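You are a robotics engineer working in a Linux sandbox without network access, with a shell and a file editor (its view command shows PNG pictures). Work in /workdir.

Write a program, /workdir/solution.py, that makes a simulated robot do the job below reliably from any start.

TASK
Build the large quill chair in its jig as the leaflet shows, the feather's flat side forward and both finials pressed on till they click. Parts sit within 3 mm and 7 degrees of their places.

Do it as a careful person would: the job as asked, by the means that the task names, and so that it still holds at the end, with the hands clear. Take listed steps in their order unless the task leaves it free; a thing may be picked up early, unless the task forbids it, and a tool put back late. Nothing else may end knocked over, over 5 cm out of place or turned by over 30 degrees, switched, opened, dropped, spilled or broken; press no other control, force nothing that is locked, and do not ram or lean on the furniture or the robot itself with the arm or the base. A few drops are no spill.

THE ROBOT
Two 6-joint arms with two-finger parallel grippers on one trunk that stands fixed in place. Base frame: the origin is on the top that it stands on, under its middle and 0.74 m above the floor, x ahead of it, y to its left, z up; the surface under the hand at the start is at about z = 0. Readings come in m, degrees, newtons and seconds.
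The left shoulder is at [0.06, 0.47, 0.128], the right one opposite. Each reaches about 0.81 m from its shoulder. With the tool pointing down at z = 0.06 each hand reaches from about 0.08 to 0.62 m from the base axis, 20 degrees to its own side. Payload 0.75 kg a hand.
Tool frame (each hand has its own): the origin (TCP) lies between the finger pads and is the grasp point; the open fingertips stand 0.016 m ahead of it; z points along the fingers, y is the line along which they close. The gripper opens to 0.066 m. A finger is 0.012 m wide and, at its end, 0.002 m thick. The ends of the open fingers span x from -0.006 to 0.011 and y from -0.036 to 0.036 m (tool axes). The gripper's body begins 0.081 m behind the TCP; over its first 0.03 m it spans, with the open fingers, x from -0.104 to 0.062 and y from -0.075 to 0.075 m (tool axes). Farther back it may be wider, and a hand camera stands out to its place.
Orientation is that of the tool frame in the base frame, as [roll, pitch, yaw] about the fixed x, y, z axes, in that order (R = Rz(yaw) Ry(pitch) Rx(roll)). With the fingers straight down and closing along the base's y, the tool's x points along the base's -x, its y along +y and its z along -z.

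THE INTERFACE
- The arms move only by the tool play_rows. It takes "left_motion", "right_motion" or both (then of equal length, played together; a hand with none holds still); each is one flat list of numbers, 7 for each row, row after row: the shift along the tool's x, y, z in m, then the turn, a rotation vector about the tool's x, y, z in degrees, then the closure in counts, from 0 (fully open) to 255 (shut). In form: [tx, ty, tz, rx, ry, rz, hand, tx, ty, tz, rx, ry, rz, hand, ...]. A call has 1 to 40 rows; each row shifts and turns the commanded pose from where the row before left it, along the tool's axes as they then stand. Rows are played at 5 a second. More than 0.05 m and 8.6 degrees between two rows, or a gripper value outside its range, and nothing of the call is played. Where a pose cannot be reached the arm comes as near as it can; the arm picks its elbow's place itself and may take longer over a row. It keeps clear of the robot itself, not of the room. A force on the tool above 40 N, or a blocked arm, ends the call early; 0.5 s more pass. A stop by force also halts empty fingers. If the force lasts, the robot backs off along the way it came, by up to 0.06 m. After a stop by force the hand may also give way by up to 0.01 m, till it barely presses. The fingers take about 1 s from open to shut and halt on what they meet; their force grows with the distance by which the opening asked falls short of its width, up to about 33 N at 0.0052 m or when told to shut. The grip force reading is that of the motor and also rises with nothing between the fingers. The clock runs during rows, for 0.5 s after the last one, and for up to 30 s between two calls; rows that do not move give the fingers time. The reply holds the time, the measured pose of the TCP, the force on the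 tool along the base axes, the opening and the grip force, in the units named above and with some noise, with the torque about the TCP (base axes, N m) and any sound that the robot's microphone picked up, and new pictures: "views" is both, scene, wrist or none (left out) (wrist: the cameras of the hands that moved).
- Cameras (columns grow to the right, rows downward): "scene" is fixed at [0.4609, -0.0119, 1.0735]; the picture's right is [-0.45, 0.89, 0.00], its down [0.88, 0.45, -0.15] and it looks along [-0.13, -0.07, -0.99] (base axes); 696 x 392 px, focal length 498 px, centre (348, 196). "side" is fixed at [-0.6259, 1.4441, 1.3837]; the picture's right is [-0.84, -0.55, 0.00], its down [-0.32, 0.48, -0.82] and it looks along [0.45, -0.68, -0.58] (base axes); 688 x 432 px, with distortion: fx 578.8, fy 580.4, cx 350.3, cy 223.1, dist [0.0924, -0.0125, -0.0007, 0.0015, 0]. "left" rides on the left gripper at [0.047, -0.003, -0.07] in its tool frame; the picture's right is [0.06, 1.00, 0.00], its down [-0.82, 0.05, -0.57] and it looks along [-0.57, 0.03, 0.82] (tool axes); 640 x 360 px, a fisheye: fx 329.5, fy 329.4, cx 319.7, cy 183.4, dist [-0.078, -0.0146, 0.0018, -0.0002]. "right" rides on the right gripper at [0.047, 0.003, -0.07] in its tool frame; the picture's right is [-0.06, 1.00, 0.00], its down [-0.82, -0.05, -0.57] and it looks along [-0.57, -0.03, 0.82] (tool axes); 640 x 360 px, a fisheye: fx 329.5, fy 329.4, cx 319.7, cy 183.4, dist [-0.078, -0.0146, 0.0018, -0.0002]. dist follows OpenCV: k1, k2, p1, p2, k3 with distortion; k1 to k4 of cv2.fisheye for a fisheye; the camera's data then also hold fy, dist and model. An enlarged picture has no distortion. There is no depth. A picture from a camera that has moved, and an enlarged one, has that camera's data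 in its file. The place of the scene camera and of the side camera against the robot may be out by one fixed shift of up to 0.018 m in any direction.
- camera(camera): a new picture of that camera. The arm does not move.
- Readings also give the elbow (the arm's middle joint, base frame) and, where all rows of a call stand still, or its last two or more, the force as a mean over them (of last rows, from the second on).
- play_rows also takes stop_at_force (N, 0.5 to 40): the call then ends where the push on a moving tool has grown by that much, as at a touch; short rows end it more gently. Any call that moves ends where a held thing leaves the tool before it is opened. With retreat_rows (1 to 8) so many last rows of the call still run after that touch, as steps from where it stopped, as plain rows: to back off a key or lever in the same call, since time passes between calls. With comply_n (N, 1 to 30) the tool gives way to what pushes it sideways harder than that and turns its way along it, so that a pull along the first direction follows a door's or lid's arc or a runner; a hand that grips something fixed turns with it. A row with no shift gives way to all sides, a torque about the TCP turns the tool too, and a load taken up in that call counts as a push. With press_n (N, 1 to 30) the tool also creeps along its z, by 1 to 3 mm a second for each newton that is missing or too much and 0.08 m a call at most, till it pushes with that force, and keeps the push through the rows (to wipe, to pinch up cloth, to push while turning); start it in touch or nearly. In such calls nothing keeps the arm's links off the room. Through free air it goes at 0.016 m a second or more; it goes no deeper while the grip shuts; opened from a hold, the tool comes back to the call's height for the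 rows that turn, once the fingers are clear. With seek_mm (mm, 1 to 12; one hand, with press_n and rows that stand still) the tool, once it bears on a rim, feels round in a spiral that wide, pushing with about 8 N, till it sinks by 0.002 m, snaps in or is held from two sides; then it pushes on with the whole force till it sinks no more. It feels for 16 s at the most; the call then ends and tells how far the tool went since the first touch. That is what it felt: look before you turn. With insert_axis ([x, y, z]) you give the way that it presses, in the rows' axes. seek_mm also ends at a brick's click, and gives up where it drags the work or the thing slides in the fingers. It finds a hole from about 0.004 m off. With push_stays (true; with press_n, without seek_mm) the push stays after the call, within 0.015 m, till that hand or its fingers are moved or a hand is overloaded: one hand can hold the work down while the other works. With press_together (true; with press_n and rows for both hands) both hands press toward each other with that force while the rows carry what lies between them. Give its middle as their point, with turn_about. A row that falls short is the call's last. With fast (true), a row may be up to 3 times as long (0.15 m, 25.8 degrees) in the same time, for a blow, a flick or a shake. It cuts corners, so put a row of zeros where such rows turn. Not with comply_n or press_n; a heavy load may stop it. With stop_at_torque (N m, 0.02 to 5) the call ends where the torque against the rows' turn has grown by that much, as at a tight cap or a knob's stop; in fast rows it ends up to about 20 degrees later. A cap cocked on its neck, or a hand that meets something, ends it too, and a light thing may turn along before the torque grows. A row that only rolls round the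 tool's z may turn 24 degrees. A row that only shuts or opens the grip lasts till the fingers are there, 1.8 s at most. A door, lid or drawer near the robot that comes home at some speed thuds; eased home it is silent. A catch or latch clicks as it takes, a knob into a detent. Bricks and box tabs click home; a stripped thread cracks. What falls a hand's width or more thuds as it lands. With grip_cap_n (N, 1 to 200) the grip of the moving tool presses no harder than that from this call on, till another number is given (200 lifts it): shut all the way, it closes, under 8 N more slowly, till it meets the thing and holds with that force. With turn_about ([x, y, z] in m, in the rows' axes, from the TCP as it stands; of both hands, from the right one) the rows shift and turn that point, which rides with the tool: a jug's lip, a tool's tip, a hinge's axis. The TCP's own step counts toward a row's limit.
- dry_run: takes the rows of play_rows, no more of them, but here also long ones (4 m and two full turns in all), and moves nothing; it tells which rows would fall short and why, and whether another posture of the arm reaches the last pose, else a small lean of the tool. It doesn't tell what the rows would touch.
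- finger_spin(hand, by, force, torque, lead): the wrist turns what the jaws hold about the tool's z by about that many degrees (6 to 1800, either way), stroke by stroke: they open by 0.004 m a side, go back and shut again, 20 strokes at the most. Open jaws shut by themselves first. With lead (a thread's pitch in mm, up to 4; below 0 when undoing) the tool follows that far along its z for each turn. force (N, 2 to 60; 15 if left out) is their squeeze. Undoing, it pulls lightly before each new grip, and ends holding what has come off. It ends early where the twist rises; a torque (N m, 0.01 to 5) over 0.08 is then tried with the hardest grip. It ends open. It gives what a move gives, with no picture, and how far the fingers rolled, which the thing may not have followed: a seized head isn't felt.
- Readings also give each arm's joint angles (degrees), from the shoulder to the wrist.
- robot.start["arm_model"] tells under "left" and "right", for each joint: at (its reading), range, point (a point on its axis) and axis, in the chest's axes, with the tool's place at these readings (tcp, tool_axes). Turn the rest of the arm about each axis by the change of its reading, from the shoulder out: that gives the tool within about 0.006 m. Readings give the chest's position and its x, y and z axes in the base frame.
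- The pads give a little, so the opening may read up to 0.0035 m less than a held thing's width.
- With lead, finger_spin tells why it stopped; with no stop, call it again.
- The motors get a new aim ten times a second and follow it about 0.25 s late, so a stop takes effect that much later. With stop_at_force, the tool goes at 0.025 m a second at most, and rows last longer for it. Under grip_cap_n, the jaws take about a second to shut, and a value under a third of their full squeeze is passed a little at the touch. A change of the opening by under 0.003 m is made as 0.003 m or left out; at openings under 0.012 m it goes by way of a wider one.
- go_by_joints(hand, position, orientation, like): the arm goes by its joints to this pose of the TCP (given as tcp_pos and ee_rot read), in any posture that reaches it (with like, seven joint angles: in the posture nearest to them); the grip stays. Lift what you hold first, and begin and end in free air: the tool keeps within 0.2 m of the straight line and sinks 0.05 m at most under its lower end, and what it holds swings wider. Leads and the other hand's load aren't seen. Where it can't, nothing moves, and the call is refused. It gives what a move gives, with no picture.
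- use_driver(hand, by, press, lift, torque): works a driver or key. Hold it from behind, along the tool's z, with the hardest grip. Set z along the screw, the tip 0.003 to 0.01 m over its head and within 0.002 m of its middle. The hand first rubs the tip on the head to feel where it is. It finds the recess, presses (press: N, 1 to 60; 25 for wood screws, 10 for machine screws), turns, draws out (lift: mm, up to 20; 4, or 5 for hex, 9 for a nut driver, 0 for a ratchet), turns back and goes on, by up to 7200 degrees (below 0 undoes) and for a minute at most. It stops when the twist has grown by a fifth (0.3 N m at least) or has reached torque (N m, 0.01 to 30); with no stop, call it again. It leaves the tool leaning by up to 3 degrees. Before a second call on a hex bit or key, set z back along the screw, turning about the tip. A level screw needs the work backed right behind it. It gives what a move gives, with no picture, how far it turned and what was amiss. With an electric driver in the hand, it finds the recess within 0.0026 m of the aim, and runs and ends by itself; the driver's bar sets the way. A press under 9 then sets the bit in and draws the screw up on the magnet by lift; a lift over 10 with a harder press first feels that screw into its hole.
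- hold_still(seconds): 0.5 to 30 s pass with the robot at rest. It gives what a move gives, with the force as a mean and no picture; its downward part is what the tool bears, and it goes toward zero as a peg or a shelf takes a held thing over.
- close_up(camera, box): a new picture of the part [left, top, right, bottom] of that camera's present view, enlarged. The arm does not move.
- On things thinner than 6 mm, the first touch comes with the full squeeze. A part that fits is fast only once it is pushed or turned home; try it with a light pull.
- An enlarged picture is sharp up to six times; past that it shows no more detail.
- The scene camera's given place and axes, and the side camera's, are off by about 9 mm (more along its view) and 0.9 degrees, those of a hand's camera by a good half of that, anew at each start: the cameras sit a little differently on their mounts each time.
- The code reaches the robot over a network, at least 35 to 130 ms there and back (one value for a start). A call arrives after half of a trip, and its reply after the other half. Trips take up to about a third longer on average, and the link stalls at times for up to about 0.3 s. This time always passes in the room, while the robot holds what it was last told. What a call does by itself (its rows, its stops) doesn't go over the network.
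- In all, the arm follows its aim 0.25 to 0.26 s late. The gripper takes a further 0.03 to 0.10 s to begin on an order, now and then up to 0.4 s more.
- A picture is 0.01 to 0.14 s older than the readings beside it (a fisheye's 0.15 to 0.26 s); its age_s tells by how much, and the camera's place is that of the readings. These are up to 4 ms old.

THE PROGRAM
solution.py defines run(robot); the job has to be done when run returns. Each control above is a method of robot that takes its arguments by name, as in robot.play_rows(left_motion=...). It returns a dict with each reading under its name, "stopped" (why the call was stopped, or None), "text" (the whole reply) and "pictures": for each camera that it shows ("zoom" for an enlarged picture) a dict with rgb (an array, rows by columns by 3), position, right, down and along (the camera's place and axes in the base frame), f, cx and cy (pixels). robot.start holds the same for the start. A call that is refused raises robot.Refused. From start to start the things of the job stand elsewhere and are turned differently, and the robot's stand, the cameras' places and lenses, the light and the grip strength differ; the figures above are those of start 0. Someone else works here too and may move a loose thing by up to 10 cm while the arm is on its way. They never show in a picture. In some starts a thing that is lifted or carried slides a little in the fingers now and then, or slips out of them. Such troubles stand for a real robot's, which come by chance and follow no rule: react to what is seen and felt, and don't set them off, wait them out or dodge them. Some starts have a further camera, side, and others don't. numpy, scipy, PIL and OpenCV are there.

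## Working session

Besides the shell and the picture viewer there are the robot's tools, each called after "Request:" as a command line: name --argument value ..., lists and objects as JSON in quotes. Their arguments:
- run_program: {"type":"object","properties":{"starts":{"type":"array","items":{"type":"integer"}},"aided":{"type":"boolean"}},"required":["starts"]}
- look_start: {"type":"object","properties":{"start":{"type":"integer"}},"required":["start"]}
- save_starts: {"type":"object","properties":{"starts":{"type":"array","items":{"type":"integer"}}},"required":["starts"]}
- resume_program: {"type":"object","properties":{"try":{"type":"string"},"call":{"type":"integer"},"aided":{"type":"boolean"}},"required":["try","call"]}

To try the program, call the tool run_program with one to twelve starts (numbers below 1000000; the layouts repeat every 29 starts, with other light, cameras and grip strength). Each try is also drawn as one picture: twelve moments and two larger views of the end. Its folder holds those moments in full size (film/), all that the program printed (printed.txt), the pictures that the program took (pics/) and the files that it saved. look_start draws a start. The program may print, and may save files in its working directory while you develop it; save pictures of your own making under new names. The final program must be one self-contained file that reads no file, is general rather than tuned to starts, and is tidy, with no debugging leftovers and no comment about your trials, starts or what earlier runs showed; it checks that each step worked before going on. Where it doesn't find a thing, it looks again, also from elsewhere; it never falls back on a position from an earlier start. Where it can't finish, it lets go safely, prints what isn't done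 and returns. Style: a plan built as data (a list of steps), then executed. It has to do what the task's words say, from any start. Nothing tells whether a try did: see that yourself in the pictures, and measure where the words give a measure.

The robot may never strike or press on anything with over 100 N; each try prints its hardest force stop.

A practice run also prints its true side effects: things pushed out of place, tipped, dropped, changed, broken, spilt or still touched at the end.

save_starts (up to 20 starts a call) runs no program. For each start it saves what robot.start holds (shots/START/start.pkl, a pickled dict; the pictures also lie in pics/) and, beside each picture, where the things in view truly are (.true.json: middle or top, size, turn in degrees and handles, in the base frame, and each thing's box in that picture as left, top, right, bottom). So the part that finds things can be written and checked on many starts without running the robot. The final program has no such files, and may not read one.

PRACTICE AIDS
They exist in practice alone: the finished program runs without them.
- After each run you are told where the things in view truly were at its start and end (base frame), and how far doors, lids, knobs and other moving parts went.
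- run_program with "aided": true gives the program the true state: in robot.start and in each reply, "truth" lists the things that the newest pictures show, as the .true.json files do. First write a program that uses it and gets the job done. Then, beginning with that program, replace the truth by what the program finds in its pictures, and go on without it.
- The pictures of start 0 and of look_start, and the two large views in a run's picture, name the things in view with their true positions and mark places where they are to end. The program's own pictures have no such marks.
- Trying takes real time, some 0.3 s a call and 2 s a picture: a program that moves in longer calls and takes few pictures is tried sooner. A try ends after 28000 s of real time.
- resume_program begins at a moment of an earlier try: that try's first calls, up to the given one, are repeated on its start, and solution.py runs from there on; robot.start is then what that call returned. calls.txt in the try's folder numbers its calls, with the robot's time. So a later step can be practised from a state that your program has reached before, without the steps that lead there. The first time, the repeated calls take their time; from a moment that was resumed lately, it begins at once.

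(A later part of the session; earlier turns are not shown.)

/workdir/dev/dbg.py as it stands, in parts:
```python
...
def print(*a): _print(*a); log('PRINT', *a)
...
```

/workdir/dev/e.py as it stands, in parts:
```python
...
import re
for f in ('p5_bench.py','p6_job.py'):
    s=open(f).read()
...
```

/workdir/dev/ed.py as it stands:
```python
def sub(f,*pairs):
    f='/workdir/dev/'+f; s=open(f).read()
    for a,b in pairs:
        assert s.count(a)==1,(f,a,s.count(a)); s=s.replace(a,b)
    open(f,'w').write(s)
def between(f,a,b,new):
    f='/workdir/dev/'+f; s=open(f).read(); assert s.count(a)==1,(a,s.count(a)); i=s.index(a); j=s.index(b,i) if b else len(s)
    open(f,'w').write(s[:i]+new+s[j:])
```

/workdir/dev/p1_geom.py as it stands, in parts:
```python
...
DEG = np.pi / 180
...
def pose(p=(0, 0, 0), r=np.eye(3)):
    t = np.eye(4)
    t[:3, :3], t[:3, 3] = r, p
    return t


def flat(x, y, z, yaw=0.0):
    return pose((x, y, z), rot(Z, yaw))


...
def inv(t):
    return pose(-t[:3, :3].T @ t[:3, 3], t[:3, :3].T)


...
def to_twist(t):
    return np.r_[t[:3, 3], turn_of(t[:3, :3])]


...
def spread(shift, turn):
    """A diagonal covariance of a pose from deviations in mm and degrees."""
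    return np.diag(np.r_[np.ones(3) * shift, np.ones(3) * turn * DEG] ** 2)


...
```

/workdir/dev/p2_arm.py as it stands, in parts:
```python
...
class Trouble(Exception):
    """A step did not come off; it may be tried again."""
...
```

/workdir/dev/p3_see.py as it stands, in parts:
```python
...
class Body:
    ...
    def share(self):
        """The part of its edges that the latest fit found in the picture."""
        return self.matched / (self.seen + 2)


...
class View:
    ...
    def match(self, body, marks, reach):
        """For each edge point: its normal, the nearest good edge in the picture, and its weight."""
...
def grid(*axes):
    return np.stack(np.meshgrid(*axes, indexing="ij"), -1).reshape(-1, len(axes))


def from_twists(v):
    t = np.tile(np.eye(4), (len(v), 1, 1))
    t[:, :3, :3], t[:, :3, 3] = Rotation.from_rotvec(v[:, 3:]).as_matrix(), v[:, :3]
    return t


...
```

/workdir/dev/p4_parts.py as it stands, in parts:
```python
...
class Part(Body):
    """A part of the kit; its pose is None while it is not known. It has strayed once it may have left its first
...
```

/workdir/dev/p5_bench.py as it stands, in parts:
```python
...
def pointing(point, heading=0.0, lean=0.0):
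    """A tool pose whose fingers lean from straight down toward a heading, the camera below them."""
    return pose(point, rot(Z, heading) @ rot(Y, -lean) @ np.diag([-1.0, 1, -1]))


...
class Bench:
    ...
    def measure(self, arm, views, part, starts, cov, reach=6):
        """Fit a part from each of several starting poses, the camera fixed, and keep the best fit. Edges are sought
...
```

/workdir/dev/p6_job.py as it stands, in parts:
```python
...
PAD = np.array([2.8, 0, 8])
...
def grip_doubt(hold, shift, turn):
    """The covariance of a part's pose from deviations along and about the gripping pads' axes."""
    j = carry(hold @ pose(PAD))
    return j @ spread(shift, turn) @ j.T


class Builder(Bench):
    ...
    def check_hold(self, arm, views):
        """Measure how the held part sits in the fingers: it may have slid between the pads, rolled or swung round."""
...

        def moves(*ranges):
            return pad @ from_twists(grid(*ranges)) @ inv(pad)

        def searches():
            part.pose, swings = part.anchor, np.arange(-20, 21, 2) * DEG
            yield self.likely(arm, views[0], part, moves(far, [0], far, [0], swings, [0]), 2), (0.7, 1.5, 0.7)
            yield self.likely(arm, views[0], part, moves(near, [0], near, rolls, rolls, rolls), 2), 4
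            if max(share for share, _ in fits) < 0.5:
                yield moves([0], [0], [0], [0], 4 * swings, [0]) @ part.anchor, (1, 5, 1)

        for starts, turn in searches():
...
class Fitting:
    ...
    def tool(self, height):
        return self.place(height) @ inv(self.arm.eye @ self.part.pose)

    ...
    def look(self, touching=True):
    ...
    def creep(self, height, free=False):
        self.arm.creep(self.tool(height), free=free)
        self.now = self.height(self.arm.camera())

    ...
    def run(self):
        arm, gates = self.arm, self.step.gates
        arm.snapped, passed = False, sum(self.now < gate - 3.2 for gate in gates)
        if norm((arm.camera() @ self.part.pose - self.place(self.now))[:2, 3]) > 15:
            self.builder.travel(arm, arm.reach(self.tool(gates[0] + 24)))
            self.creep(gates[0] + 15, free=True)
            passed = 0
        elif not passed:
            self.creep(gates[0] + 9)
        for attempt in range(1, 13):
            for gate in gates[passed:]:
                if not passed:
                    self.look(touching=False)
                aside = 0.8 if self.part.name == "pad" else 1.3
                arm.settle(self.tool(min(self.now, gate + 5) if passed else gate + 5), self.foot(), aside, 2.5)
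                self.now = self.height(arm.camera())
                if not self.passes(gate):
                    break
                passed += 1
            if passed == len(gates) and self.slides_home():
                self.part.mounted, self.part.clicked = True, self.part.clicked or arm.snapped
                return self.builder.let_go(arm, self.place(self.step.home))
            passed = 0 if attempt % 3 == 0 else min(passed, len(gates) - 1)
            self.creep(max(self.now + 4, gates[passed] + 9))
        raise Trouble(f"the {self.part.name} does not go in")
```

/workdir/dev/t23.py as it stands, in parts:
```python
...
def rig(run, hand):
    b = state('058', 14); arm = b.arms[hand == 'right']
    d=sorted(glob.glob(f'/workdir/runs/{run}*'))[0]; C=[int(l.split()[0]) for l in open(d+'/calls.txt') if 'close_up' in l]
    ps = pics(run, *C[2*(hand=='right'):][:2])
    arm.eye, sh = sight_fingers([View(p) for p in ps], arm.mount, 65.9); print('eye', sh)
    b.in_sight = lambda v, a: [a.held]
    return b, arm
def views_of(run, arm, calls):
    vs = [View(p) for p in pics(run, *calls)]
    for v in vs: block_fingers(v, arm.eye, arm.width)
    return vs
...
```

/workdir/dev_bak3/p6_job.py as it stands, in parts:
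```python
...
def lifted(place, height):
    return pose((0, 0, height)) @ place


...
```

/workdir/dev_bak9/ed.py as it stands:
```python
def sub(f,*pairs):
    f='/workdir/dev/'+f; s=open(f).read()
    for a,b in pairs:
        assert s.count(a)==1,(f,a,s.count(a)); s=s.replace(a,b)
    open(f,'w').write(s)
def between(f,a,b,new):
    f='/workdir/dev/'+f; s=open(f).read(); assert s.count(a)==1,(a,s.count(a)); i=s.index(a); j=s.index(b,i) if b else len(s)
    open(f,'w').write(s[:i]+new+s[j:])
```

```bash
cd /workdir/dev; ls ../runs/058*/state_1[2-9].pkl ../runs/060*/state* | head; sed -i "s/state('058', 14)/state('058', 12)/" t23.py; python t23.py
```

```text
../runs/058_start640037/state_12.pkl
../runs/058_start640037/state_13.pkl
../runs/058_start724051/state_12.pkl
../runs/058_start724051/state_13.pkl
../runs/058_start868155/state_12.pkl
../runs/058_start868155/state_13.pkl
../runs/058_start880163/state_12.pkl
../runs/058_start880163/state_13.pkl
../runs/060_start374377/state_12.pkl
../runs/060_start374377/state_13.pkl
eye 0.9591438983675046
0.9037320802350362 40 4.5
ball in tool [ 2.35 -0.06 13.17]
(529, 530) 0.90/165 [-0.03 -0.01  0.02 -0.01  0.27  0.01]
(539, 540) 0.90/131 [-0.03 -0.02  0.09 -0.03  0.12  0.04]
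(543, 544) 0.81/146 [-1.96 -0.01  0.14  0.22 20.12 -0.34]
(546, 547) 0.76/217 [-4.46 -0.05  1.82  0.19 46.88 -0.11]
(551, 552) 0.83/234 [-5.6  -0.02  3.1   0.15 58.58 -0.05]
(554, 555) 0.85/199 [-5.64 -0.02  3.06  0.16 59.86 -0.08]
(558, 559) 0.85/243 [-5.62 -0.02  3.01  0.18 59.77 -0.15]
(561, 562) 0.80/231 [-5.67  0.02  3.06  0.22 59.76 -0.35]
```

View /workdir/pics/m.png

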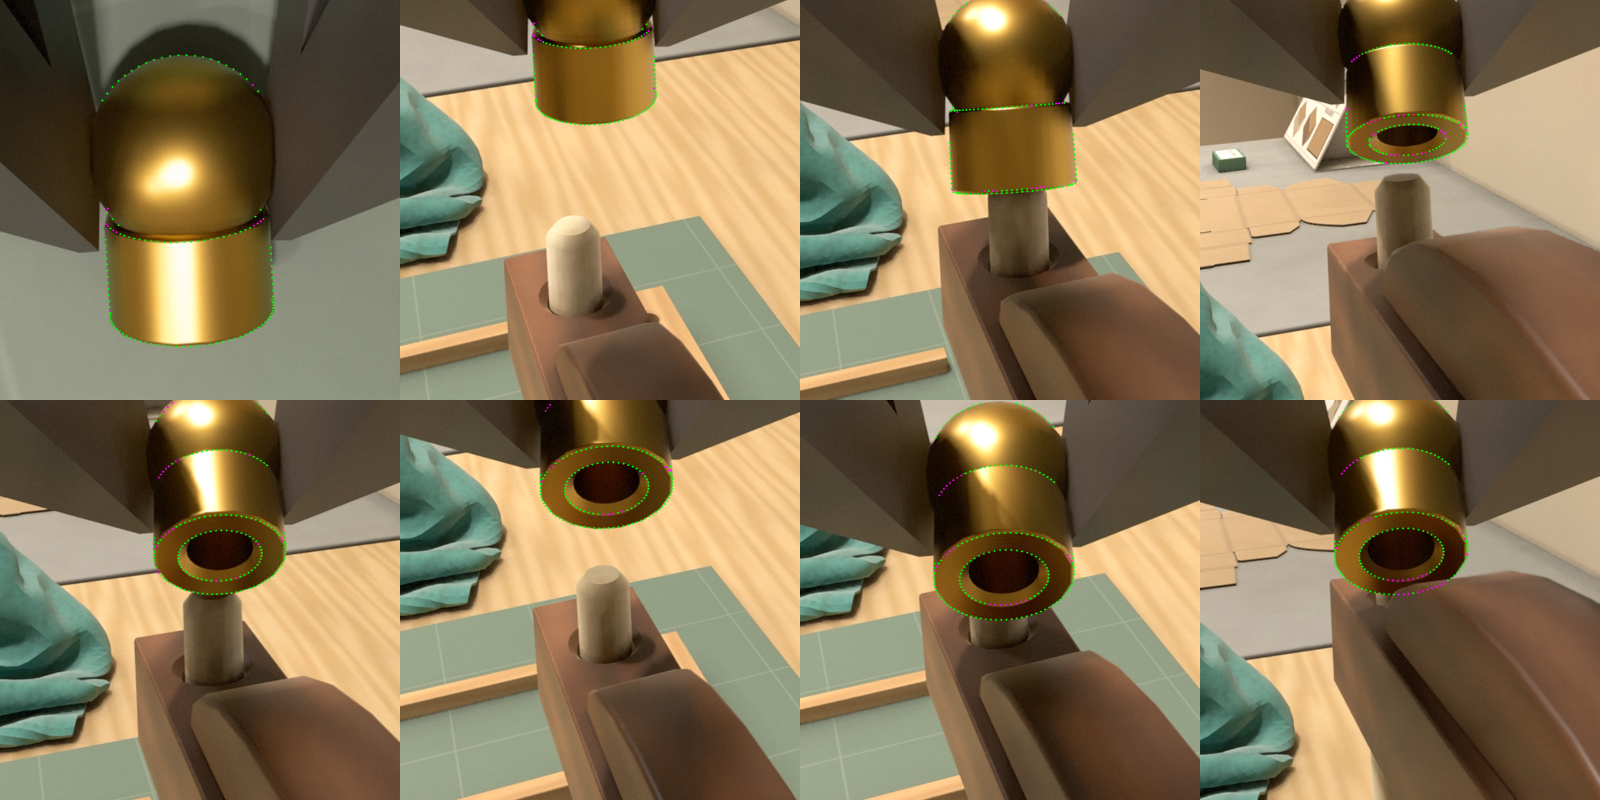

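```bash
cd /workdir/dev; cat > t24.py <<'E'
from t23 import *
run = '062_start784093'; b, arm = rig(run, 'right'); part = Part('finial'); part.rides = True; arm.held = part; arm.width = 13.5
vs = views_of(run, arm, (529, 530))
h = pointing((0, 0, 12.6), 0, 40 * DEG) @ pose(-PAD - (0, 0, 3.5)); b.measure(arm, vs, part, [inv(h @ arm.eye)], spread(2, 3), 9); first = part.pose
pad = inv(arm.eye) @ pose(PAD)
for calls in ((539, 540), (543, 544), (546, 547), (551, 552), (554, 555), (558, 559), (561, 562)):
    vs = views_of(run, arm, calls); part.anchor = first; t = time.time()
    try: b.check_hold(arm, vs)
    except Trouble as e: print(e)
    print(calls, f'{part.share():.2f}/{part.seen}', to_twist(inv(pad) @ part.pose @ inv(first) @ pad) * [1, 1, 1, 57.3, 57.3, 57.3], f'{time.time()-t:.1f}s')
E
python t24.py; grep -h "meas check_hold finial" ../runs/05[5-8]*/log.txt ../runs/060*/log.txt | awk '{split($4,a,"/"); printf "%.1f\n", a[1]}' | sort | uniq -c;  grep -h "meas check_hold finial" ../runs/05[5-8]*/log.txt ../runs/060*/log.txt | awk '{split($4,a,"/"); if (a[1]<0.67) print}' | cut -c1-150 | head -40
```

```text
eye 0.9591438983675046
(539, 540) 0.90/131 [-0.03 -0.02  0.09 -0.03  0.12  0.04] 0.2s
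(543, 544) 0.81/146 [-1.96 -0.01  0.14  0.22 20.12 -0.34] 0.2s
(546, 547) 0.45/122 [-0.55 -0.04 -0.03 -0.93  1.56  2.16] 0.7s
(551, 552) 0.47/143 [-0.66  0.05  0.66  0.22 -3.03 -0.73] 0.8s
(554, 555) 0.40/138 [ 0.07  0.11  0.55  0.58 -8.92 -0.91] 0.7s
(558, 559) 0.51/152 [-0.8   0.    1.17  0.22 -3.62 -0.41] 0.4s
(561, 562) 0.37/146 [-3.27  0.08  3.41  0.22  9.62 -0.85] 0.7s
      1 0.5
      4 0.6
      6 0.7
     35 0.8
     48 0.9
   meas check_hold finial 0.53/97 d [-0.2  0.9 -0.5  0.6  0.1  0.1] at [  6.  -34.5 246.1] ax [ 0.5 -0.2] yaw 75.6 v109 
   meas check_hold finial 0.56/134 d [ 1.3  0.9  0.1  0.8 -7.6  0.2] at [  8.  -33.3 224.5] ax [-6.  -3.5] yaw 80.6 v112 
   meas check_hold finial 0.59/86 d [-0.   0.8 -0.3  0.7 -0.2  0.1] at [  4.9  36.3 246. ] ax [ 0.6 -0.5] yaw 75.1 v88 
   meas check_hold finial 0.56/102 d [ 4.   0.2 -0.3  0.5 -3.2  0.1] at [  7.7  41.4 223.7] ax [-4.4 -0.7] yaw 78.7 v91 
   meas check_hold finial 0.57/72 d [ 3.4  0.2  5.5  0.3 -7.5  0. ] at [  7.5  40.3 223.6] ax [-1.3 -3.5] yaw 75.2 v97 
   meas check_hold finial 0.65/72 d [-0.4  0.1  0.3  1.3 -0.9 -0.9] at [  7.3  39.9 223.9] ax [-0.3 -4.6] yaw 74.3 v98 
```

```bash
cd /workdir/dev; python - <<'E'
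from ed import sub
sub('p6_job.py', ("""        def moves(*ranges):
            return pad @ from_twists(grid(*ranges)) @ inv(pad)
""", """        def moves(*ranges, pivot=pad):
            return pivot @ from_twists(grid(*ranges)) @ inv(pivot)
"""), ("""            if max(share for share, _ in fits) < 0.5:
                yield moves([0], [0], [0], [0], 4 * swings, [0]) @ part.anchor, (1, 5, 1)
""", """            for pivot in (pad, pad @ pose(4 * Z)) if max(share for share, _ in fits) < 0.6 else ():
                yield moves([0], [0], [0], [0], 4 * swings, [0], pivot=pivot) @ part.anchor, (1, 5, 1)
"""))
E
python t24.py; grep -l "meas check_hold finial 0.[56]" ../runs/05[5-8]*/log.txt ../runs/060*/log.txt; grep -A14 "meas grab finial" ../runs/060*/log.txt | cut -c1-140 | head -60
```

```text
eye 0.9591438983675046
(539, 540) 0.90/131 [-0.03 -0.02  0.09 -0.03  0.12  0.04] 0.2s
(543, 544) 0.81/146 [-1.96 -0.01  0.14  0.22 20.12 -0.34] 0.2s
(546, 547) 0.60/230 [-3.58 -0.04  1.54  0.09 53.14 -0.3 ] 1.1s
(551, 552) 0.83/235 [-5.32  0.02  2.37  0.06 58.47 -0.32] 1.1s
(554, 555) 0.84/201 [-5.37 -0.06  2.26  0.03 59.66 -0.02] 1.1s
(558, 559) 0.85/244 [-5.5  -0.03  2.8   0.04 59.99 -0.19] 1.1s
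(561, 562) 0.75/232 [-5.32 -0.03  2.48  0.08 60.5  -0.34] 1.1s
../runs/055_start534029/log.txt
../runs/055_start565960/log.txt
../runs/055_start597891/log.txt
../runs/060_start374377/log.txt
   meas grab finial 0.85/294 d [ 0.  -0.  -0.   0.1 -0.1 -0. ] at [ 188.8 -294.8    6.6] ax [-10.4  56.2] yaw 106.6 v85 
    creep  [-0.9 -2.2 16.9] -> [0.8 0.5 0.7] turn [-0.1 -0.3 -0.1] Fz -0
    creep  [ 0.8  0.5 16.2] -> [-0.3  1.4  0.5] turn [ 0.3 -0.   0.1] Fz -0
    creep  [-0.3  1.4  0.5] -> [-1.4  0.1 -0.6] turn [0.  0.2 0. ] Fz -0
    grip 0 width 13.30
  look#446 r ok T 102/113 d [-0.6 -0.1  0.3] 
   meas grab finial 0.80/255 d [-0.2  0.  -0.2  0.  -0.3  0. ] at [ 187.7 -295.3    6.7] ax [-10.4  56.2] yaw 108.3 v86 
  look#449 r ok  277/310 d [ 0.2 -0.6  0.1] 
   meas check_hold finial 0.79/62 d [ 0.2  0.   0.1 -0.  -0.8  0. ] at [-113.3 -180.1   36.7] ax [57.  -0.1] yaw 0.8 v87 
    creep  [-0.7  0.2 11.3] -> [-0.8  0.8  1.4] turn [ 0.1 -0.  -0. ] Fz -0
    creep  [-0.8  0.8 10.4] -> [0.1 0.4 0.8] turn [ 0.3 -0.1  0. ] Fz 1
    grip 35.30 width 35.20
    creep  [  2.5   0.2 -34.9] -> [-1.2 -2.  -3.7] turn [-0.3  0.1 -0.1] Fz -4
    grip 66 width 65.90
  look#458 r ok  808/918 d [-0.3  0.   0.2] 
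   meas inspect finial 0.87/252 d [-0.1  0.1 -0.1  0.4  0.8 -0. ] at [-112.6 -179.9   16.6] ax [57.1 -0.4] yaw 0.0 v88 
   meas inspect finial 0.87/252 d [-0.1 -0.  -0.  -0.   0.1  0. ] at [-112.7 -179.9   16.6] ax [57.2 -0.4] yaw 0.0 v89 
 choose right [-3.4  0.  15.5] head -0 lean -36 q [45. 29. 96. 25. 82. 37.] -> head 75 lean 50 q [ 56.  19.  75.  22.  40. -29.] short 0.00 
    grip 28 width 28.10
  look#462 r ok  443/483 d [-0.6 -0.2  0. ] 
   meas grab finial 0.89/210 d [ 0.2  0.1  0.1 -0.2 -0.1 -0. ] at [-112.6 -179.8   16.5] ax [57.1 -0.2] yaw -0.0 v90 
    creep  [19.7 -1.8 11.8] -> [ 0.2 -0.4 -2.2] turn [-0.3 -0.1 -0. ] Fz -3
    creep  [ 0.2 -0.4 13.3] -> [1.  0.4 3.5] turn [ 0.3 -0.4  0.2] Fz 1
    creep  [1.  0.4 3.5] -> [-0.4 -0.2  0.5] turn [0.2 0.1 0.1] Fz -0
    grip 0 width 13.30
  look#469 r ok T 228/241 d [-0.8  0.1  0.2] 
   meas grab finial 0.86/145 d [-0.  -0.   0.1 -0.2 -0.5  0. ] at [-112.5 -179.9   16.5] ax [57.1 -0. ] yaw 2.8 v91 
    grip 6 width 5.60
  look#473 l ok  441/520 d [-0.7  0.8 -0.5] 
    creep  [-0.6  1.2  4.6] -> [-0.7 -0.2 -1.2] turn [0.2 0.6 0.1] Fz 2
 poise left pad head -8 cost 3.6 apart 54 1s [-80.  27.  99.  88.  64.  56.]
    press (8,) [-0.7 -0.2  7.8] -> [-1.4  1.3  0.8] turn [0.8 0.8 0.4] Fz 13
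    creep  [0.  0.5 9.1] -> [-1.1  0.5 -4.4] turn [-0.2  0.5  0. ] Fz -2
  look#479 r ok  569/787 d [-0.1  0.3  0.4] post:0.5 crest:0.5 
   meas check_hold finial 0.89/114 d [ 0.3  0.1 -0.   0.2 -0.7  0. ] at [  6.2  36.3 240.7] ax [ 0.5 -0.5] yaw 75.3 v92 
   meas look crest 0.45/260 d [ 0.1 -0.  -0.  -0.  -0.   0.1] at [  7.6   0.1 209.9] ax [-0.5 -0. ] yaw 3.1 v93 
   meas look crest 0.84/239 d [-1.1  3.5 -0.1 -0.9  0.2 -2.5] at [  6.3   3.5 209.8] ax [-0.2  0.9] yaw 0.6 v94 
    creep  [ 0.3 -3.5  5.7] -> [-1.5 -1.5  4.4] turn [ 0.2 -0.1 -0. ] Fz 2
    creep  [-1.5 -1.5  4.4] -> [-0.4 -0.4  1.9] turn [ 0.2  0.  -0.1] Fz -4
    press (3.5,) [-0.4 -0.4  8.4] -> [ 1.  -1.3 -4.6] turn [-0.8 -0.3  0.2] Fz 5
  look#484 r ok T 594/669 d [-0.5 -0.4  0.5] 
--
   meas grab finial 0.83/277 d [ 0.1  0.  -0.2  0.3  1.7  0. ] at [ -23.9 -439.9    6.5] ax [-48.9 -29.8] yaw -148.0 v104 
    creep  [-1.5 -3.2 20.7] -> [ 1.  -0.4  0.5] turn [ 0.1 -0.2  0.1] Fz -2
    creep  [ 1.  -0.4 16. ] -> [0.7 0.  0.5] turn [-0.  -0.1  0.1] Fz -4
    grip 0 width 13.30
  look#538 r ok T 37/38 d [-0.4 -0.7  0.1] 
   meas grab finial 0.75/246 d [-0.5 -0.4 -0.2 -0.5  0.1 -0. ] at [ -23.5 -440.1    7. ] ax [-48.6 -30.3] yaw -145.6 v105 
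  look#541 r ok  293/314 d [-0.3 -0.7  0.2] 
   meas check_hold finial 0.69/60 d [ 0.3  0.1  0.1 -0.1 -1.   0. ] at [-113.7 -179.9   35.5] ax [57.   0.3] yaw -1.4 v106 
    creep  [-1.1  0.2 10. ] -> [-1.2  0.4  0.9] turn [ 0.1 -0.   0. ] Fz -0
    creep  [-1.2  0.4  9.9] -> [-0.8 -0.4  0.3] turn [-0. -0. -0.] Fz -1
    grip 35.30 width 35.20
    creep  [ -3.5   0.1 -34.8] -> [-0.7 -1.  -2.2] turn [-0.3  0.1 -0. ] Fz -3
    grip 66 width 65.90
  look#550 r ok  778/892 d [-0.1  0.1 -0.1] 
   meas inspect finial 0.86/255 d [-0.1 -0.6 -0.6 -0.4  1.1  0. ] at [-113.2 -180.6   16.5] ax [57.2  0.4] yaw -0.1 v107 
   meas inspect finial 0.87/254 d [-0.1 -0.  -0.  -0.   0.1  0. ] at [-113.2 -180.7   16.6] ax [57.2  0.4] yaw -0.1 v108 
 choose right [-3.4  0.  15.5] head 0 lean -36 q [45. 29. 96. 25. 83. 36.] -> head 59 lean 50 q [56.  6. 94.  3. 31. -4.] short 0.00 cost 4.
    grip 28 width 28.10
```

```bash
cd /workdir/dev; sed -i 's/for pivot in (pad, pad @ pose(4 \* Z)) if max(share for share, _ in fits) < 0.6 else ():/for nearer in (0, 2.5, 5) if max(share for share, _ in fits) < 0.6 else ():/; s/yield moves(\[0\], \[0\], \[0\], \[0\], 4 \* swings, \[0\], pivot=pivot) @ part.anchor, (1, 5, 1)/yield moves([0], [0], [0], [0], 4 * swings, [0], pivot=pad @ pose(nearer * Z)) @ part.anchor, (1, 5, 1)/' p6_job.py; python t24.py; cat > t25.py <<'E'
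from t23 import *
import re, sys
def go(run):
    L = open(f'../runs/{run}/log.txt').read().split('\n'); out = []
    d=f'/workdir/runs/{run}'; C=[int(l.split()[0]) for l in open(d+'/calls.txt') if 'close_up' in l]
    rigs = {}; look = None; part = None; kind = None
    for l in L:
        m = re.match(r'  look#(\d+) (\w) \w+ (T?)', l)
        if m: look = int(m[1]), m[2], m[3]
        m = re.match(r'    grip 0 width ([\d.]+)', l)
        if m: width = float(m[1])
        m = re.match(r'   meas (grab|check_hold) finial ([\d.]+)', l)
        if not m or not look: continue
        hand = 'right' if look[1] == 'r' else 'left'
        if hand not in rigs: rigs[hand] = rig(run, hand)
        b, arm = rigs[hand]; calls = [c for c in (look[0] - 1, look[0]) if c in C]
        if m[1] == 'grab':
            if not look[2]: continue
            part = Part('finial'); part.rides = True; arm.held = part; arm.width = width; vs = views_of(run, arm, calls); res = []
            for (pt, a, w, leans, _, *roll) in part.handles:
                for lean in leans:
                    for deep in (8, 4.5):
                        h = pointing(pt, 0, lean * DEG) @ flat(0, 0, 0, sum(roll) * DEG) @ pose(-PAD - (0, 0, 8 - deep))
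                        sh = b.measure(arm, vs, part, [inv(h @ arm.eye)], spread(2, 3), 9); res.append((part.matched - .35 * part.seen, sh, part.pose))
            _, sh, part.pose = max(res, key=lambda r: r[0]); part.anchor = first = part.pose; out.append(f'{run} grab {look[0]} {sh:.2f} (log {m[2]})')
        elif part is not None:
            vs = views_of(run, arm, calls); pad = inv(arm.eye) @ pose(PAD); anchor = part.anchor
            try: b.check_hold(arm, vs)
            except Trouble as e: out.append(str(e))
            pose0 = part.pose; tw = to_twist(inv(pad) @ part.pose @ inv(first) @ pad) * [1, 1, 1, 57.3, 57.3, 57.3]
            wide = []
            for nearer in (0, 2.5, 5):
                pv = pad @ pose(nearer * Z); sw = np.r_[-80:-23:8, 24:81:8] * DEG
                wide.append(b.measure(arm, vs, part, pv @ from_twists(grid([0], [0], [0], [0], sw, [0])) @ inv(pv) @ pose0, grip_doubt(inv(arm.eye @ pose0), .5, (1, 5, 1))))
                wide[-1] = (round(wide[-1], 2), int(to_twist(inv(pad) @ part.pose @ inv(pose0) @ pad)[4] * 57.3))
            sh = b.measure(arm, vs, part, [pose0], spread(.01, .01)); part.pose = pose0
            out.append(f'   {look[0]} log {m[2]} now {sh:.2f} {tw.round(1)} far swings {[w for w in wide if abs(w[1]) > 15]}')
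    return '\n'.join(out)
if __name__ == '__main__':
    import multiprocessing as mp
    with mp.Pool(4) as p:
        for r in p.map(go, ['055_start534029', '055_start565960', '055_start597891', '058_start640037']): print(r)
E
nproc; timeout 500 python t25.py 2>&1 | grep -v "^eye"
```

```text
eye 0.9591438983675046
(539, 540) 0.90/131 [-0.03 -0.02  0.09 -0.03  0.12  0.04] 0.2s
(543, 544) 0.81/146 [-1.96 -0.01  0.14  0.22 20.12 -0.34] 0.3s
(546, 547) 0.79/216 [-4.27 -0.11  1.34  0.04 46.37 -0.02] 1.5s
(551, 552) 0.84/234 [-5.43 -0.01  2.68  0.04 58.53 -0.2 ] 1.5s
(554, 555) 0.85/200 [-5.53 -0.04  2.75  0.03 59.86 -0.09] 1.5s
(558, 559) 0.85/244 [-5.53 -0.03  2.84  0.05 59.92 -0.18] 1.5s
(561, 562) 0.78/233 [-5.48 -0.01  2.77  0.08 60.22 -0.36] 1.5s
2
055_start534029 grab 520 0.62 (log 0.91)
   531 log 0.94 now 0.89 [-1.9 -0.4  5.8  0.1  2.4 -0.2] far swings []
   536 log 0.89 now 0.87 [-1.8 -0.3  5.3  0.4  1.3 -0.5] far swings []
055_start534029 grab 560 0.83 (log 0.76)
   570 log 0.53 now 0.90 [ 0.6  0.1  0.2  0.1 -0.8  6.8] far swings []
   570 log 0.90 now 0.90 [ 0.6  0.1  0.2  0.1 -0.8  6.8] far swings []
   574 log 0.56 now 0.78 [ 0.5  0.6  0.3  5.5 -0.5 11.1] far swings []
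   574 log 0.81 now 0.78 [ 0.5  0.6  0.3  5.5 -0.5 11.1] far swings []
055_start565960 grab 443 0.70 (log 0.75)
   454 log 0.59 now 0.73 [-0.8  0.2  3.2 -0.6  1.3  4.4] far swings []
   454 log 0.83 now 0.73 [-0.8  0.2  3.3 -0.6  1.3  4.5] far swings []
   458 log 0.56 now 0.66 [-11.3  -0.3   5.2   2.5  -3.8   7. ] far swings [(0.16, -83), (0.38, -85), (0.28, -21)]
   458 log 0.82 now 0.66 [-11.3  -0.2   5.2   2.5  -3.8   6.9] far swings [(0.16, -83), (0.39, -85), (0.25, -79)]
055_start565960 grab 482 0.86 (log 0.82)
   492 log 0.84 now 0.88 [ 0.  -0.1 -0.   0.1  0.1 -0.2] far swings [(0.42, -33)]
   497 log 0.80 now 0.83 [ 0.1 -0.2 -0.1  0.  -0.3  0. ] far swings []
055_start597891 grab 472 0.88 (log 0.84)
   482 log 0.89 now 0.91 [-0.  -0.   0.1 -0.  -0.5  0.1] far swings []
   486 log 0.83 now 0.86 [-0.1  0.   0.2  0.  -0.6 -0. ] far swings [(0.54, 19)]
   489 log 0.68 now 0.73 [-0.1  0.4 -0.9 -0.6 -3.1  0.6] far swings [(0.51, 21), (0.52, 21), (0.5, 21)]
055_start597891 grab 513 0.89 (log 0.84)
   524 log 0.93 now 0.93 [-0.1  0.   0.1  0.   0.3 -0. ] far swings [(0.54, 20), (0.54, 20), (0.55, 20)]
   528 log 0.86 now 0.86 [-0.1  0.   0.2  0.1 -0.  -0.1] far swings []
058_start640037 grab 464 0.91 (log 0.86)
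   474 log 0.92 now 0.93 [-0.1 -0.   0.1 -0.   0.1  0. ] far swings []
   478 log 0.88 now 0.89 [-0.1 -0.   0.2  0.   0.4 -0. ] far swings []
   481 log 0.89 now 0.90 [-0.  -0.   0.   0.   0.3 -0. ] far swings []
   484 log 0.88 now 0.87 [-0.1 -0.   0.2 -0.   0.7  0. ] far swings []
   487 log 0.91 now 0.91 [-0.  -0.   0.   0.   0.4 -0. ] far swings []
   490 log 0.86 now 0.86 [-0.2  0.   0.1  0.   1.  -0. ] far swings []
   493 log 0.90 now 0.90 [-0.1 -0.   0.   0.   0.8 -0. ] far swings []
   497 log 0.88 now 0.89 [-0.2 -0.   0.1  0.1  1.  -0.1] far swings []
   500 log 0.91 now 0.93 [-0.1 -0.   0.   0.   0.9 -0. ] far swings [(0.43, 23)]
   504 log 0.86 now 0.88 [-0.2 -0.   0.2  0.1  0.8 -0.1] far swings []
   507 log 0.85 now 0.88 [-0.2  0.   0.2  0.2  0.7 -0.2] far swings []
058_start640037 grab 531 0.92 (log 0.91)
   541 log 0.93 now 0.93 [-0.1  0.   0.1 -0.1  0.   0.1] far swings []
   545 log 0.88 now 0.87 [-0.1  0.   0.3 -0.2 -0.1  0.2] far swings [(0.51, 22)]
```

```bash
cd /workdir/dev; python - <<'E'
from ed import sub
sub('p6_job.py', ("""            self.creep(max(self.now + 4, gates[passed] + 9))
        raise Trouble(f"the {self.part.name} does not go in")
""", """            height = max(self.now + 4, gates[passed] + 9)
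            if self.step.clicks and self.tilt > 6 * DEG:
                # A finial that has swung is lifted clear before it is squared, or the post would swing it farther.
                height += 6
                arm.creep(lifted(arm.tool(), height - self.now), free=False)
            self.creep(height)
        raise Trouble(f"the {self.part.name} does not go in")
"""))
E
grep -n "def check_hold" -A26 p6_job.py; awk 'length>120' p[1-7]*.py
python - <<'E'
import glob,re,collections
c=collections.Counter(); 
for f in glob.glob('/workdir/runs/05[3-8]*/log.txt')+glob.glob('/workdir/runs/060*/log.txt'):
    cur=[]
    for l in open(f).read().split('\n')+['']:
        m=re.match(r'   meas check_hold (\w+) ([\d.]+)/(\d+)',l)
        if m: cur.append((float(m[2]),m[1],m[3]))
        elif cur:
            s,k,n=max(cur); c[k,'all']+=1
            if s<.6: c[k,'low']+=1; print(f[14:30],cur)
            cur=[]
print(c)
E
```

```text
255:    def check_hold(self, arm, views):
256-        """Measure how the held part sits in the fingers: it may have slid between the pads, rolled or swung round."""
257-        part, pad, fits = arm.held, inv(arm.eye) @ pose(PAD), []
258-        far, near, rolls = np.arange(-12, 12.1), np.arange(-4, 4.1, 2), np.arange(-4, 5) * min(5 * DEG, 2 / part.radius)
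259-
260-        def moves(*ranges, pivot=pad):
261-            return pivot @ from_twists(grid(*ranges)) @ inv(pivot)
262-
263-        def searches():
264-            part.pose, swings = part.anchor, np.arange(-20, 21, 2) * DEG
265-            yield self.likely(arm, views[0], part, moves(far, [0], far, [0], swings, [0]), 2), (0.7, 1.5, 0.7)
266-            yield self.likely(arm, views[0], part, moves(near, [0], near, rolls, rolls, rolls), 2), 4
267-            for nearer in (0, 2.5, 5) if max(share for share, _ in fits) < 0.6 else ():
268-                yield moves([0], [0], [0], [0], 4 * swings, [0], pivot=pad @ pose(nearer * Z)) @ part.anchor, (1, 5, 1)
269-
270-        for starts, turn in searches():
271-            share = self.measure(arm, views, part, starts, grip_doubt(inv(arm.eye @ part.anchor), 0.5, turn))
272-            fits.append((share, part.pose))
273-            if share > 0.66:
274-                break
275-        share, part.pose = max(fits, key=lambda f: f[0])
276-        if arm.width < 3 or share < 0.4:
277-            part.pose = part.anchor
278-            raise Trouble(f"the {part.name} is not seen in the fingers")
279-        if share > 0.55 and np.abs(apply(part.pose, part.hull) - apply(part.anchor, part.hull)).max() > 2.5:
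280-            part.anchor = part.pose
281-
Counter({('leg', 'all'): 149, ('finial', 'all'): 95, ('stretcher', 'all'): 54, ('post', 'all'): 48, ('rail', 'all'): 45, ('crest', 'all'): 43, ('seat', 'all'): 24, ('pad', 'all'): 21, ('feather', 'all'): 12})
```

```bash
cd /workdir/dev; cat p[1-7]*.py > ../solution.py; python lint.py; cp ../solution.py ../final_v3.py; python -c "
import ast;ast.parse(open('/workdir/solution.py').read())
print({l: 29*(31000+137*k)+l for k,l in enumerate([20,6,7,8,10,11,12,13,16,17,22,23,25,27,28])})"; grep -c "" ../solution.py
```

```text
unused arg put_back step
unused arg set_down step
unused arg open_up step
unused attrs {'__doc__'}
{20: 899020, 6: 902979, 7: 906953, 8: 910927, 10: 914902, 11: 918876, 12: 922850, 13: 926824, 16: 930800, 17: 934774, 22: 938752, 23: 942726, 25: 946701, 27: 950676, 28: 954650}
2186
```

Request:
run_program --starts '[820122,832129,844136,899020]'

```text
start 820122: the program ran to its end; ended at 1060 s after 503 calls; force stops 0; side effects: none; picture: runs/063_start820122/film.png
truly, at the start (base frame, m): swan quill leg middle [0.455, 0.32, 0.054], turned -90.0 degrees; swan quill leg middle [0.455, 0.272, 0.054], turned -90.0 degrees; swan quill leg middle [0.455, 0.224, 0.054], turned -90.0 degrees; swan quill leg middle [0.455, 0.176, 0.054], turned -90.0 degrees; quill stretcher frame middle [0.35, 0.185, 0.023], turned -90.0 degrees; maple seat frame middle [0.286, 0.362, 0.02], turned 38.0 degrees; long quill post middle [0.465, -0.136, 0.08], turned -90.0 degrees; long quill post middle [0.465, -0.248, 0.08], turned -90.0 degrees; maple back rail middle [0.38, -0.15, 0.023], turned -90.0 degrees; feather splat middle [0.465, -0.189, 0.055], turned -90.0 degrees; arched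 crest rail middle [0.427, 0.06, 0.02], turned -99.0 degrees; drop-in seat pad middle [0.485, -0.352, 0.019], turned -4.0 degrees; brass finial middle [0.468, -0.303, 0.017], turned -56.0 degrees; brass finial middle [0.34, -0.408, 0.007], turned -147.0 degrees; weighted chair jig middle [0.325, 0.02, 0.023], turned -90.0 degrees; chair job board middle [0.36, 0.02, 0.014], turned -90.0 degrees
truly, at the end (base frame, m): swan quill leg middle [0.352, -0.012, 0.061], turned -122.0 degrees; swan quill leg middle [0.298, -0.012, 0.061], turned -120.0 degrees; swan quill leg middle [0.352, 0.053, 0.061], turned -120.0 degrees; swan quill leg middle [0.298, 0.053, 0.061], turned -102.0 degrees; quill stretcher frame middle [0.325, 0.02, 0.057], turned -90.0 degrees; maple seat frame middle [0.33, 0.021, 0.101], turned -90.0 degrees; long quill post middle [0.366, 0.057, 0.163], turned -51.0 degrees; long quill post middle [0.367, -0.015, 0.163], turned -65.0 degrees; maple back rail middle [0.367, 0.021, 0.129], turned -90.0 degrees; feather splat middle [0.367, 0.025, 0.166], turned -90.0 degrees; arched crest rail middle [0.366, 0.021, 0.22], turned -90.0 degrees; drop-in seat pad middle [0.324, 0.021, 0.109], turned 90.0 degrees; brass finial middle [0.367, -0.015, 0.232], turned -118.0 degrees; brass finial middle [0.366, 0.057, 0.232], turned 112.0 degrees; teal t-shirt middle [0.303, 0.545, 0.034], its own corners (two of the hem, then the upper outer ends) [[0.372, 0.545, 0.002], [0.316, 0.545, 0.001], [0.275, 0.639, 0.001], [0.362, 0.463, 0.005]], the middle of its top edge [0.212, 0.55, 0.002], 21% lying open; yellow duster middle [0.384, -0.495, 0.016], its own corners [[0.398, -0.522, 0.001], [0.309, -0.489, 0.001], [0.392, -0.546, 0.021], [0.52, -0.53, 0.001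]], 28% lying open
The chair is built.

start 832129: the program ran to its end; ended at 1106 s after 536 calls; force stops 0; side effects: none; picture: runs/063_start832129/film.png
truly, at the start (base frame, m): swan quill leg middle [0.455, 0.22, 0.054], turned -90.0 degrees; swan quill leg middle [0.455, 0.172, 0.054], turned -90.0 degrees; swan quill leg middle [0.455, 0.124, 0.054], turned -90.0 degrees; swan quill leg middle [0.455, 0.076, 0.054], turned -90.0 degrees; quill stretcher frame middle [0.35, 0.085, 0.023], turned -90.0 degrees; maple seat frame middle [0.316, 0.206, 0.023], turned -61.0 degrees; long quill post middle [0.465, -0.236, 0.08], turned -90.0 degrees; long quill post middle [0.465, -0.348, 0.08], turned -90.0 degrees; maple back rail middle [0.38, -0.25, 0.023], turned -90.0 degrees; feather splat middle [0.465, -0.289, 0.055], turned -90.0 degrees; arched crest rail middle [0.33, -0.25, 0.028], turned -90.0 degrees; drop-in seat pad middle [0.277, -0.376, 0.019], turned 71.0 degrees; brass finial middle [0.351, -0.356, 0.017], turned -145.0 degrees; brass finial middle [0.372, -0.509, 0.007], turned 25.0 degrees; weighted chair jig middle [0.325, -0.08, 0.023], turned -90.0 degrees; chair job board middle [0.36, -0.08, 0.014], turned -90.0 degrees
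truly, at the end (base frame, m): swan quill leg middle [0.352, -0.112, 0.061], turned -107.0 degrees; swan quill leg middle [0.298, -0.112, 0.061], turned -121.0 degrees; swan quill leg middle [0.352, -0.048, 0.061], turned -108.0 degrees; swan quill leg middle [0.298, -0.047, 0.061], turned -106.0 degrees; quill stretcher frame middle [0.324, -0.08, 0.057], turned -90.0 degrees; maple seat frame middle [0.329, -0.079, 0.101], turned -90.0 degrees; long quill post middle [0.366, -0.043, 0.163], turned -50.0 degrees; long quill post middle [0.366, -0.115, 0.163], turned -54.0 degrees; maple back rail middle [0.366, -0.079, 0.129], turned -90.0 degrees; feather splat middle [0.367, -0.076, 0.166], turned -91.0 degrees; arched crest rail middle [0.366, -0.079, 0.22], turned -90.0 degrees; drop-in seat pad middle [0.324, -0.079, 0.109], turned 180.0 degrees; brass finial middle [0.366, -0.043, 0.232], turned -117.0 degrees; brass finial middle [0.366, -0.115, 0.232], turned 48.0 degrees; teal t-shirt middle [0.304, 0.445, 0.034], its own corners (two of the hem, then the upper outer ends) [[0.373, 0.445, 0.002], [0.316, 0.445, 0.001], [0.275, 0.539, 0.001], [0.363, 0.363, 0.005]], the middle of its top edge [0.213, 0.45, 0.002], 21% lying open; yellow duster middle [0.384, -0.595, 0.016], its own corners [[0.398, -0.623, 0.001], [0.309, -0.589, 0.001], [0.391, -0.646, 0.021], [0.52, -0.63, 0.001]], 28% lying open
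The chair is built.

start 844136: the program ran to its end; ended at 1167 s after 552 calls; force stops 0; side effects: none; picture: runs/063_start844136/film.png
truly, at the start (base frame, m): swan quill leg middle [0.455, 0.32, 0.054], turned -90.0 degrees; swan quill leg middle [0.455, 0.272, 0.054], turned -90.0 degrees; swan quill leg middle [0.455, 0.224, 0.054], turned -90.0 degrees; swan quill leg middle [0.455, 0.176, 0.054], turned -90.0 degrees; quill stretcher frame middle [0.35, 0.185, 0.023], turned -90.0 degrees; maple seat frame middle [0.259, 0.351, 0.02], turned 131.0 degrees; long quill post middle [0.465, -0.136, 0.08], turned -90.0 degrees; long quill post middle [0.465, -0.248, 0.08], turned -90.0 degrees; maple back rail middle [0.38, -0.15, 0.023], turned -90.0 degrees; feather splat middle [0.465, -0.189, 0.055], turned -90.0 degrees; arched crest rail middle [0.429, -0.077, 0.02], turned -88.0 degrees; drop-in seat pad middle [0.38, -0.284, 0.019], turned 130.0 degrees; brass finial middle [0.323, -0.22, 0.017], turned -19.0 degrees; brass finial middle [0.403, -0.219, 0.017], turned 89.0 degrees; weighted chair jig middle [0.325, 0.02, 0.023], turned -90.0 degrees; chair job board middle [0.36, 0.02, 0.014], turned -90.0 degrees
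truly, at the end (base frame, m): swan quill leg middle [0.352, -0.011, 0.061], turned -119.0 degrees; swan quill leg middle [0.298, -0.011, 0.061], turned -121.0 degrees; swan quill leg middle [0.352, 0.053, 0.061], turned -119.0 degrees; swan quill leg middle [0.298, 0.053, 0.061], turned -103.0 degrees; quill stretcher frame middle [0.325, 0.021, 0.057], turned -90.0 degrees; maple seat frame middle [0.329, 0.022, 0.101], turned -90.0 degrees; long quill post middle [0.366, 0.058, 0.163], turned -40.0 degrees; long quill post middle [0.366, -0.014, 0.163], turned -54.0 degrees; maple back rail middle [0.367, 0.022, 0.129], turned -90.0 degrees; feather splat middle [0.367, 0.024, 0.166], turned -94.0 degrees; arched crest rail middle [0.366, 0.022, 0.22], turned -90.0 degrees; drop-in seat pad middle [0.324, 0.022, 0.109], turned 180.0 degrees; brass finial middle [0.367, 0.058, 0.232], turned -113.0 degrees; brass finial middle [0.366, -0.014, 0.232], turned -131.0 degrees; teal t-shirt middle [0.303, 0.545, 0.034], its own corners (two of the hem, then the upper outer ends) [[0.372, 0.545, 0.002], [0.316, 0.545, 0.001], [0.275, 0.639, 0.001], [0.362, 0.463, 0.005]], the middle of its top edge [0.212, 0.55, 0.002], 21% lying open; yellow duster middle [0.384, -0.495, 0.016], its own corners [[0.398, -0.522, 0.001], [0.309, -0.489, 0.001], [0.392, -0.546, 0.021], [0.52, -0.53, 0.001]], 28% lying open
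The chair is built.

start 899020: the program ran to its end; ended at 1134 s after 542 calls; force stops 0; side effects: none; picture: runs/063_start899020/film.png
truly, at the start (base frame, m): swan quill leg middle [0.455, 0.32, 0.054], turned -90.0 degrees; swan quill leg middle [0.455, 0.272, 0.054], turned -90.0 degrees; swan quill leg middle [0.455, 0.224, 0.054], turned -90.0 degrees; swan quill leg middle [0.455, 0.176, 0.054], turned -90.0 degrees; quill stretcher frame middle [0.35, 0.185, 0.023], turned -90.0 degrees; maple seat frame middle [0.272, 0.313, 0.021], turned -122.0 degrees; long quill post middle [0.465, -0.136, 0.08], turned -90.0 degrees; long quill post middle [0.465, -0.248, 0.08], turned -90.0 degrees; maple back rail middle [0.38, -0.15, 0.023], turned -90.0 degrees; feather splat middle [0.465, -0.189, 0.055], turned -90.0 degrees; arched crest rail middle [0.472, 0.086, 0.02], turned -43.0 degrees; drop-in seat pad middle [0.249, -0.21, 0.019], turned -88.0 degrees; brass finial middle [0.421, -0.367, 0.017], turned -166.0 degrees; brass finial middle [0.344, -0.25, 0.017], turned 97.0 degrees; weighted chair jig middle [0.325, 0.02, 0.023], turned -90.0 degrees; chair job board middle [0.36, 0.02, 0.014], turned -90.0 degrees
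truly, at the end (base frame, m): swan quill leg middle [0.352, -0.011, 0.061], turned -119.0 degrees; swan quill leg middle [0.298, -0.011, 0.061], turned -120.0 degrees; swan quill leg middle [0.352, 0.053, 0.061], turned -119.0 degrees; swan quill leg middle [0.298, 0.053, 0.061], turned -104.0 degrees; quill stretcher frame middle [0.325, 0.021, 0.057], turned -90.0 degrees; maple seat frame middle [0.33, 0.021, 0.101], turned -90.0 degrees; long quill post middle [0.366, 0.058, 0.163], turned -21.0 degrees; long quill post middle [0.367, -0.014, 0.163], turned -75.0 degrees; maple back rail middle [0.367, 0.022, 0.129], turned -90.0 degrees; feather splat middle [0.367, 0.025, 0.166], turned -92.0 degrees; arched crest rail middle [0.366, 0.022, 0.22], turned -90.0 degrees; drop-in seat pad middle [0.324, 0.022, 0.109], turned -90.0 degrees; brass finial middle [0.366, 0.058, 0.232], turned -115.0 degrees; brass finial middle [0.367, -0.014, 0.232], turned -125.0 degrees; teal t-shirt middle [0.303, 0.545, 0.034], its own corners (two of the hem, then the upper outer ends) [[0.372, 0.545, 0.002], [0.316, 0.545, 0.001], [0.275, 0.639, 0.001], [0.362, 0.463, 0.005]], the middle of its top edge [0.212, 0.55, 0.002], 21% lying open; yellow duster middle [0.384, -0.495, 0.016], its own corners [[0.398, -0.522, 0.001], [0.309, -0.489, 0.001], [0.392, -0.546, 0.021], [0.52, -0.53, 0.001]], 28% lying open
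The chair is built.
```

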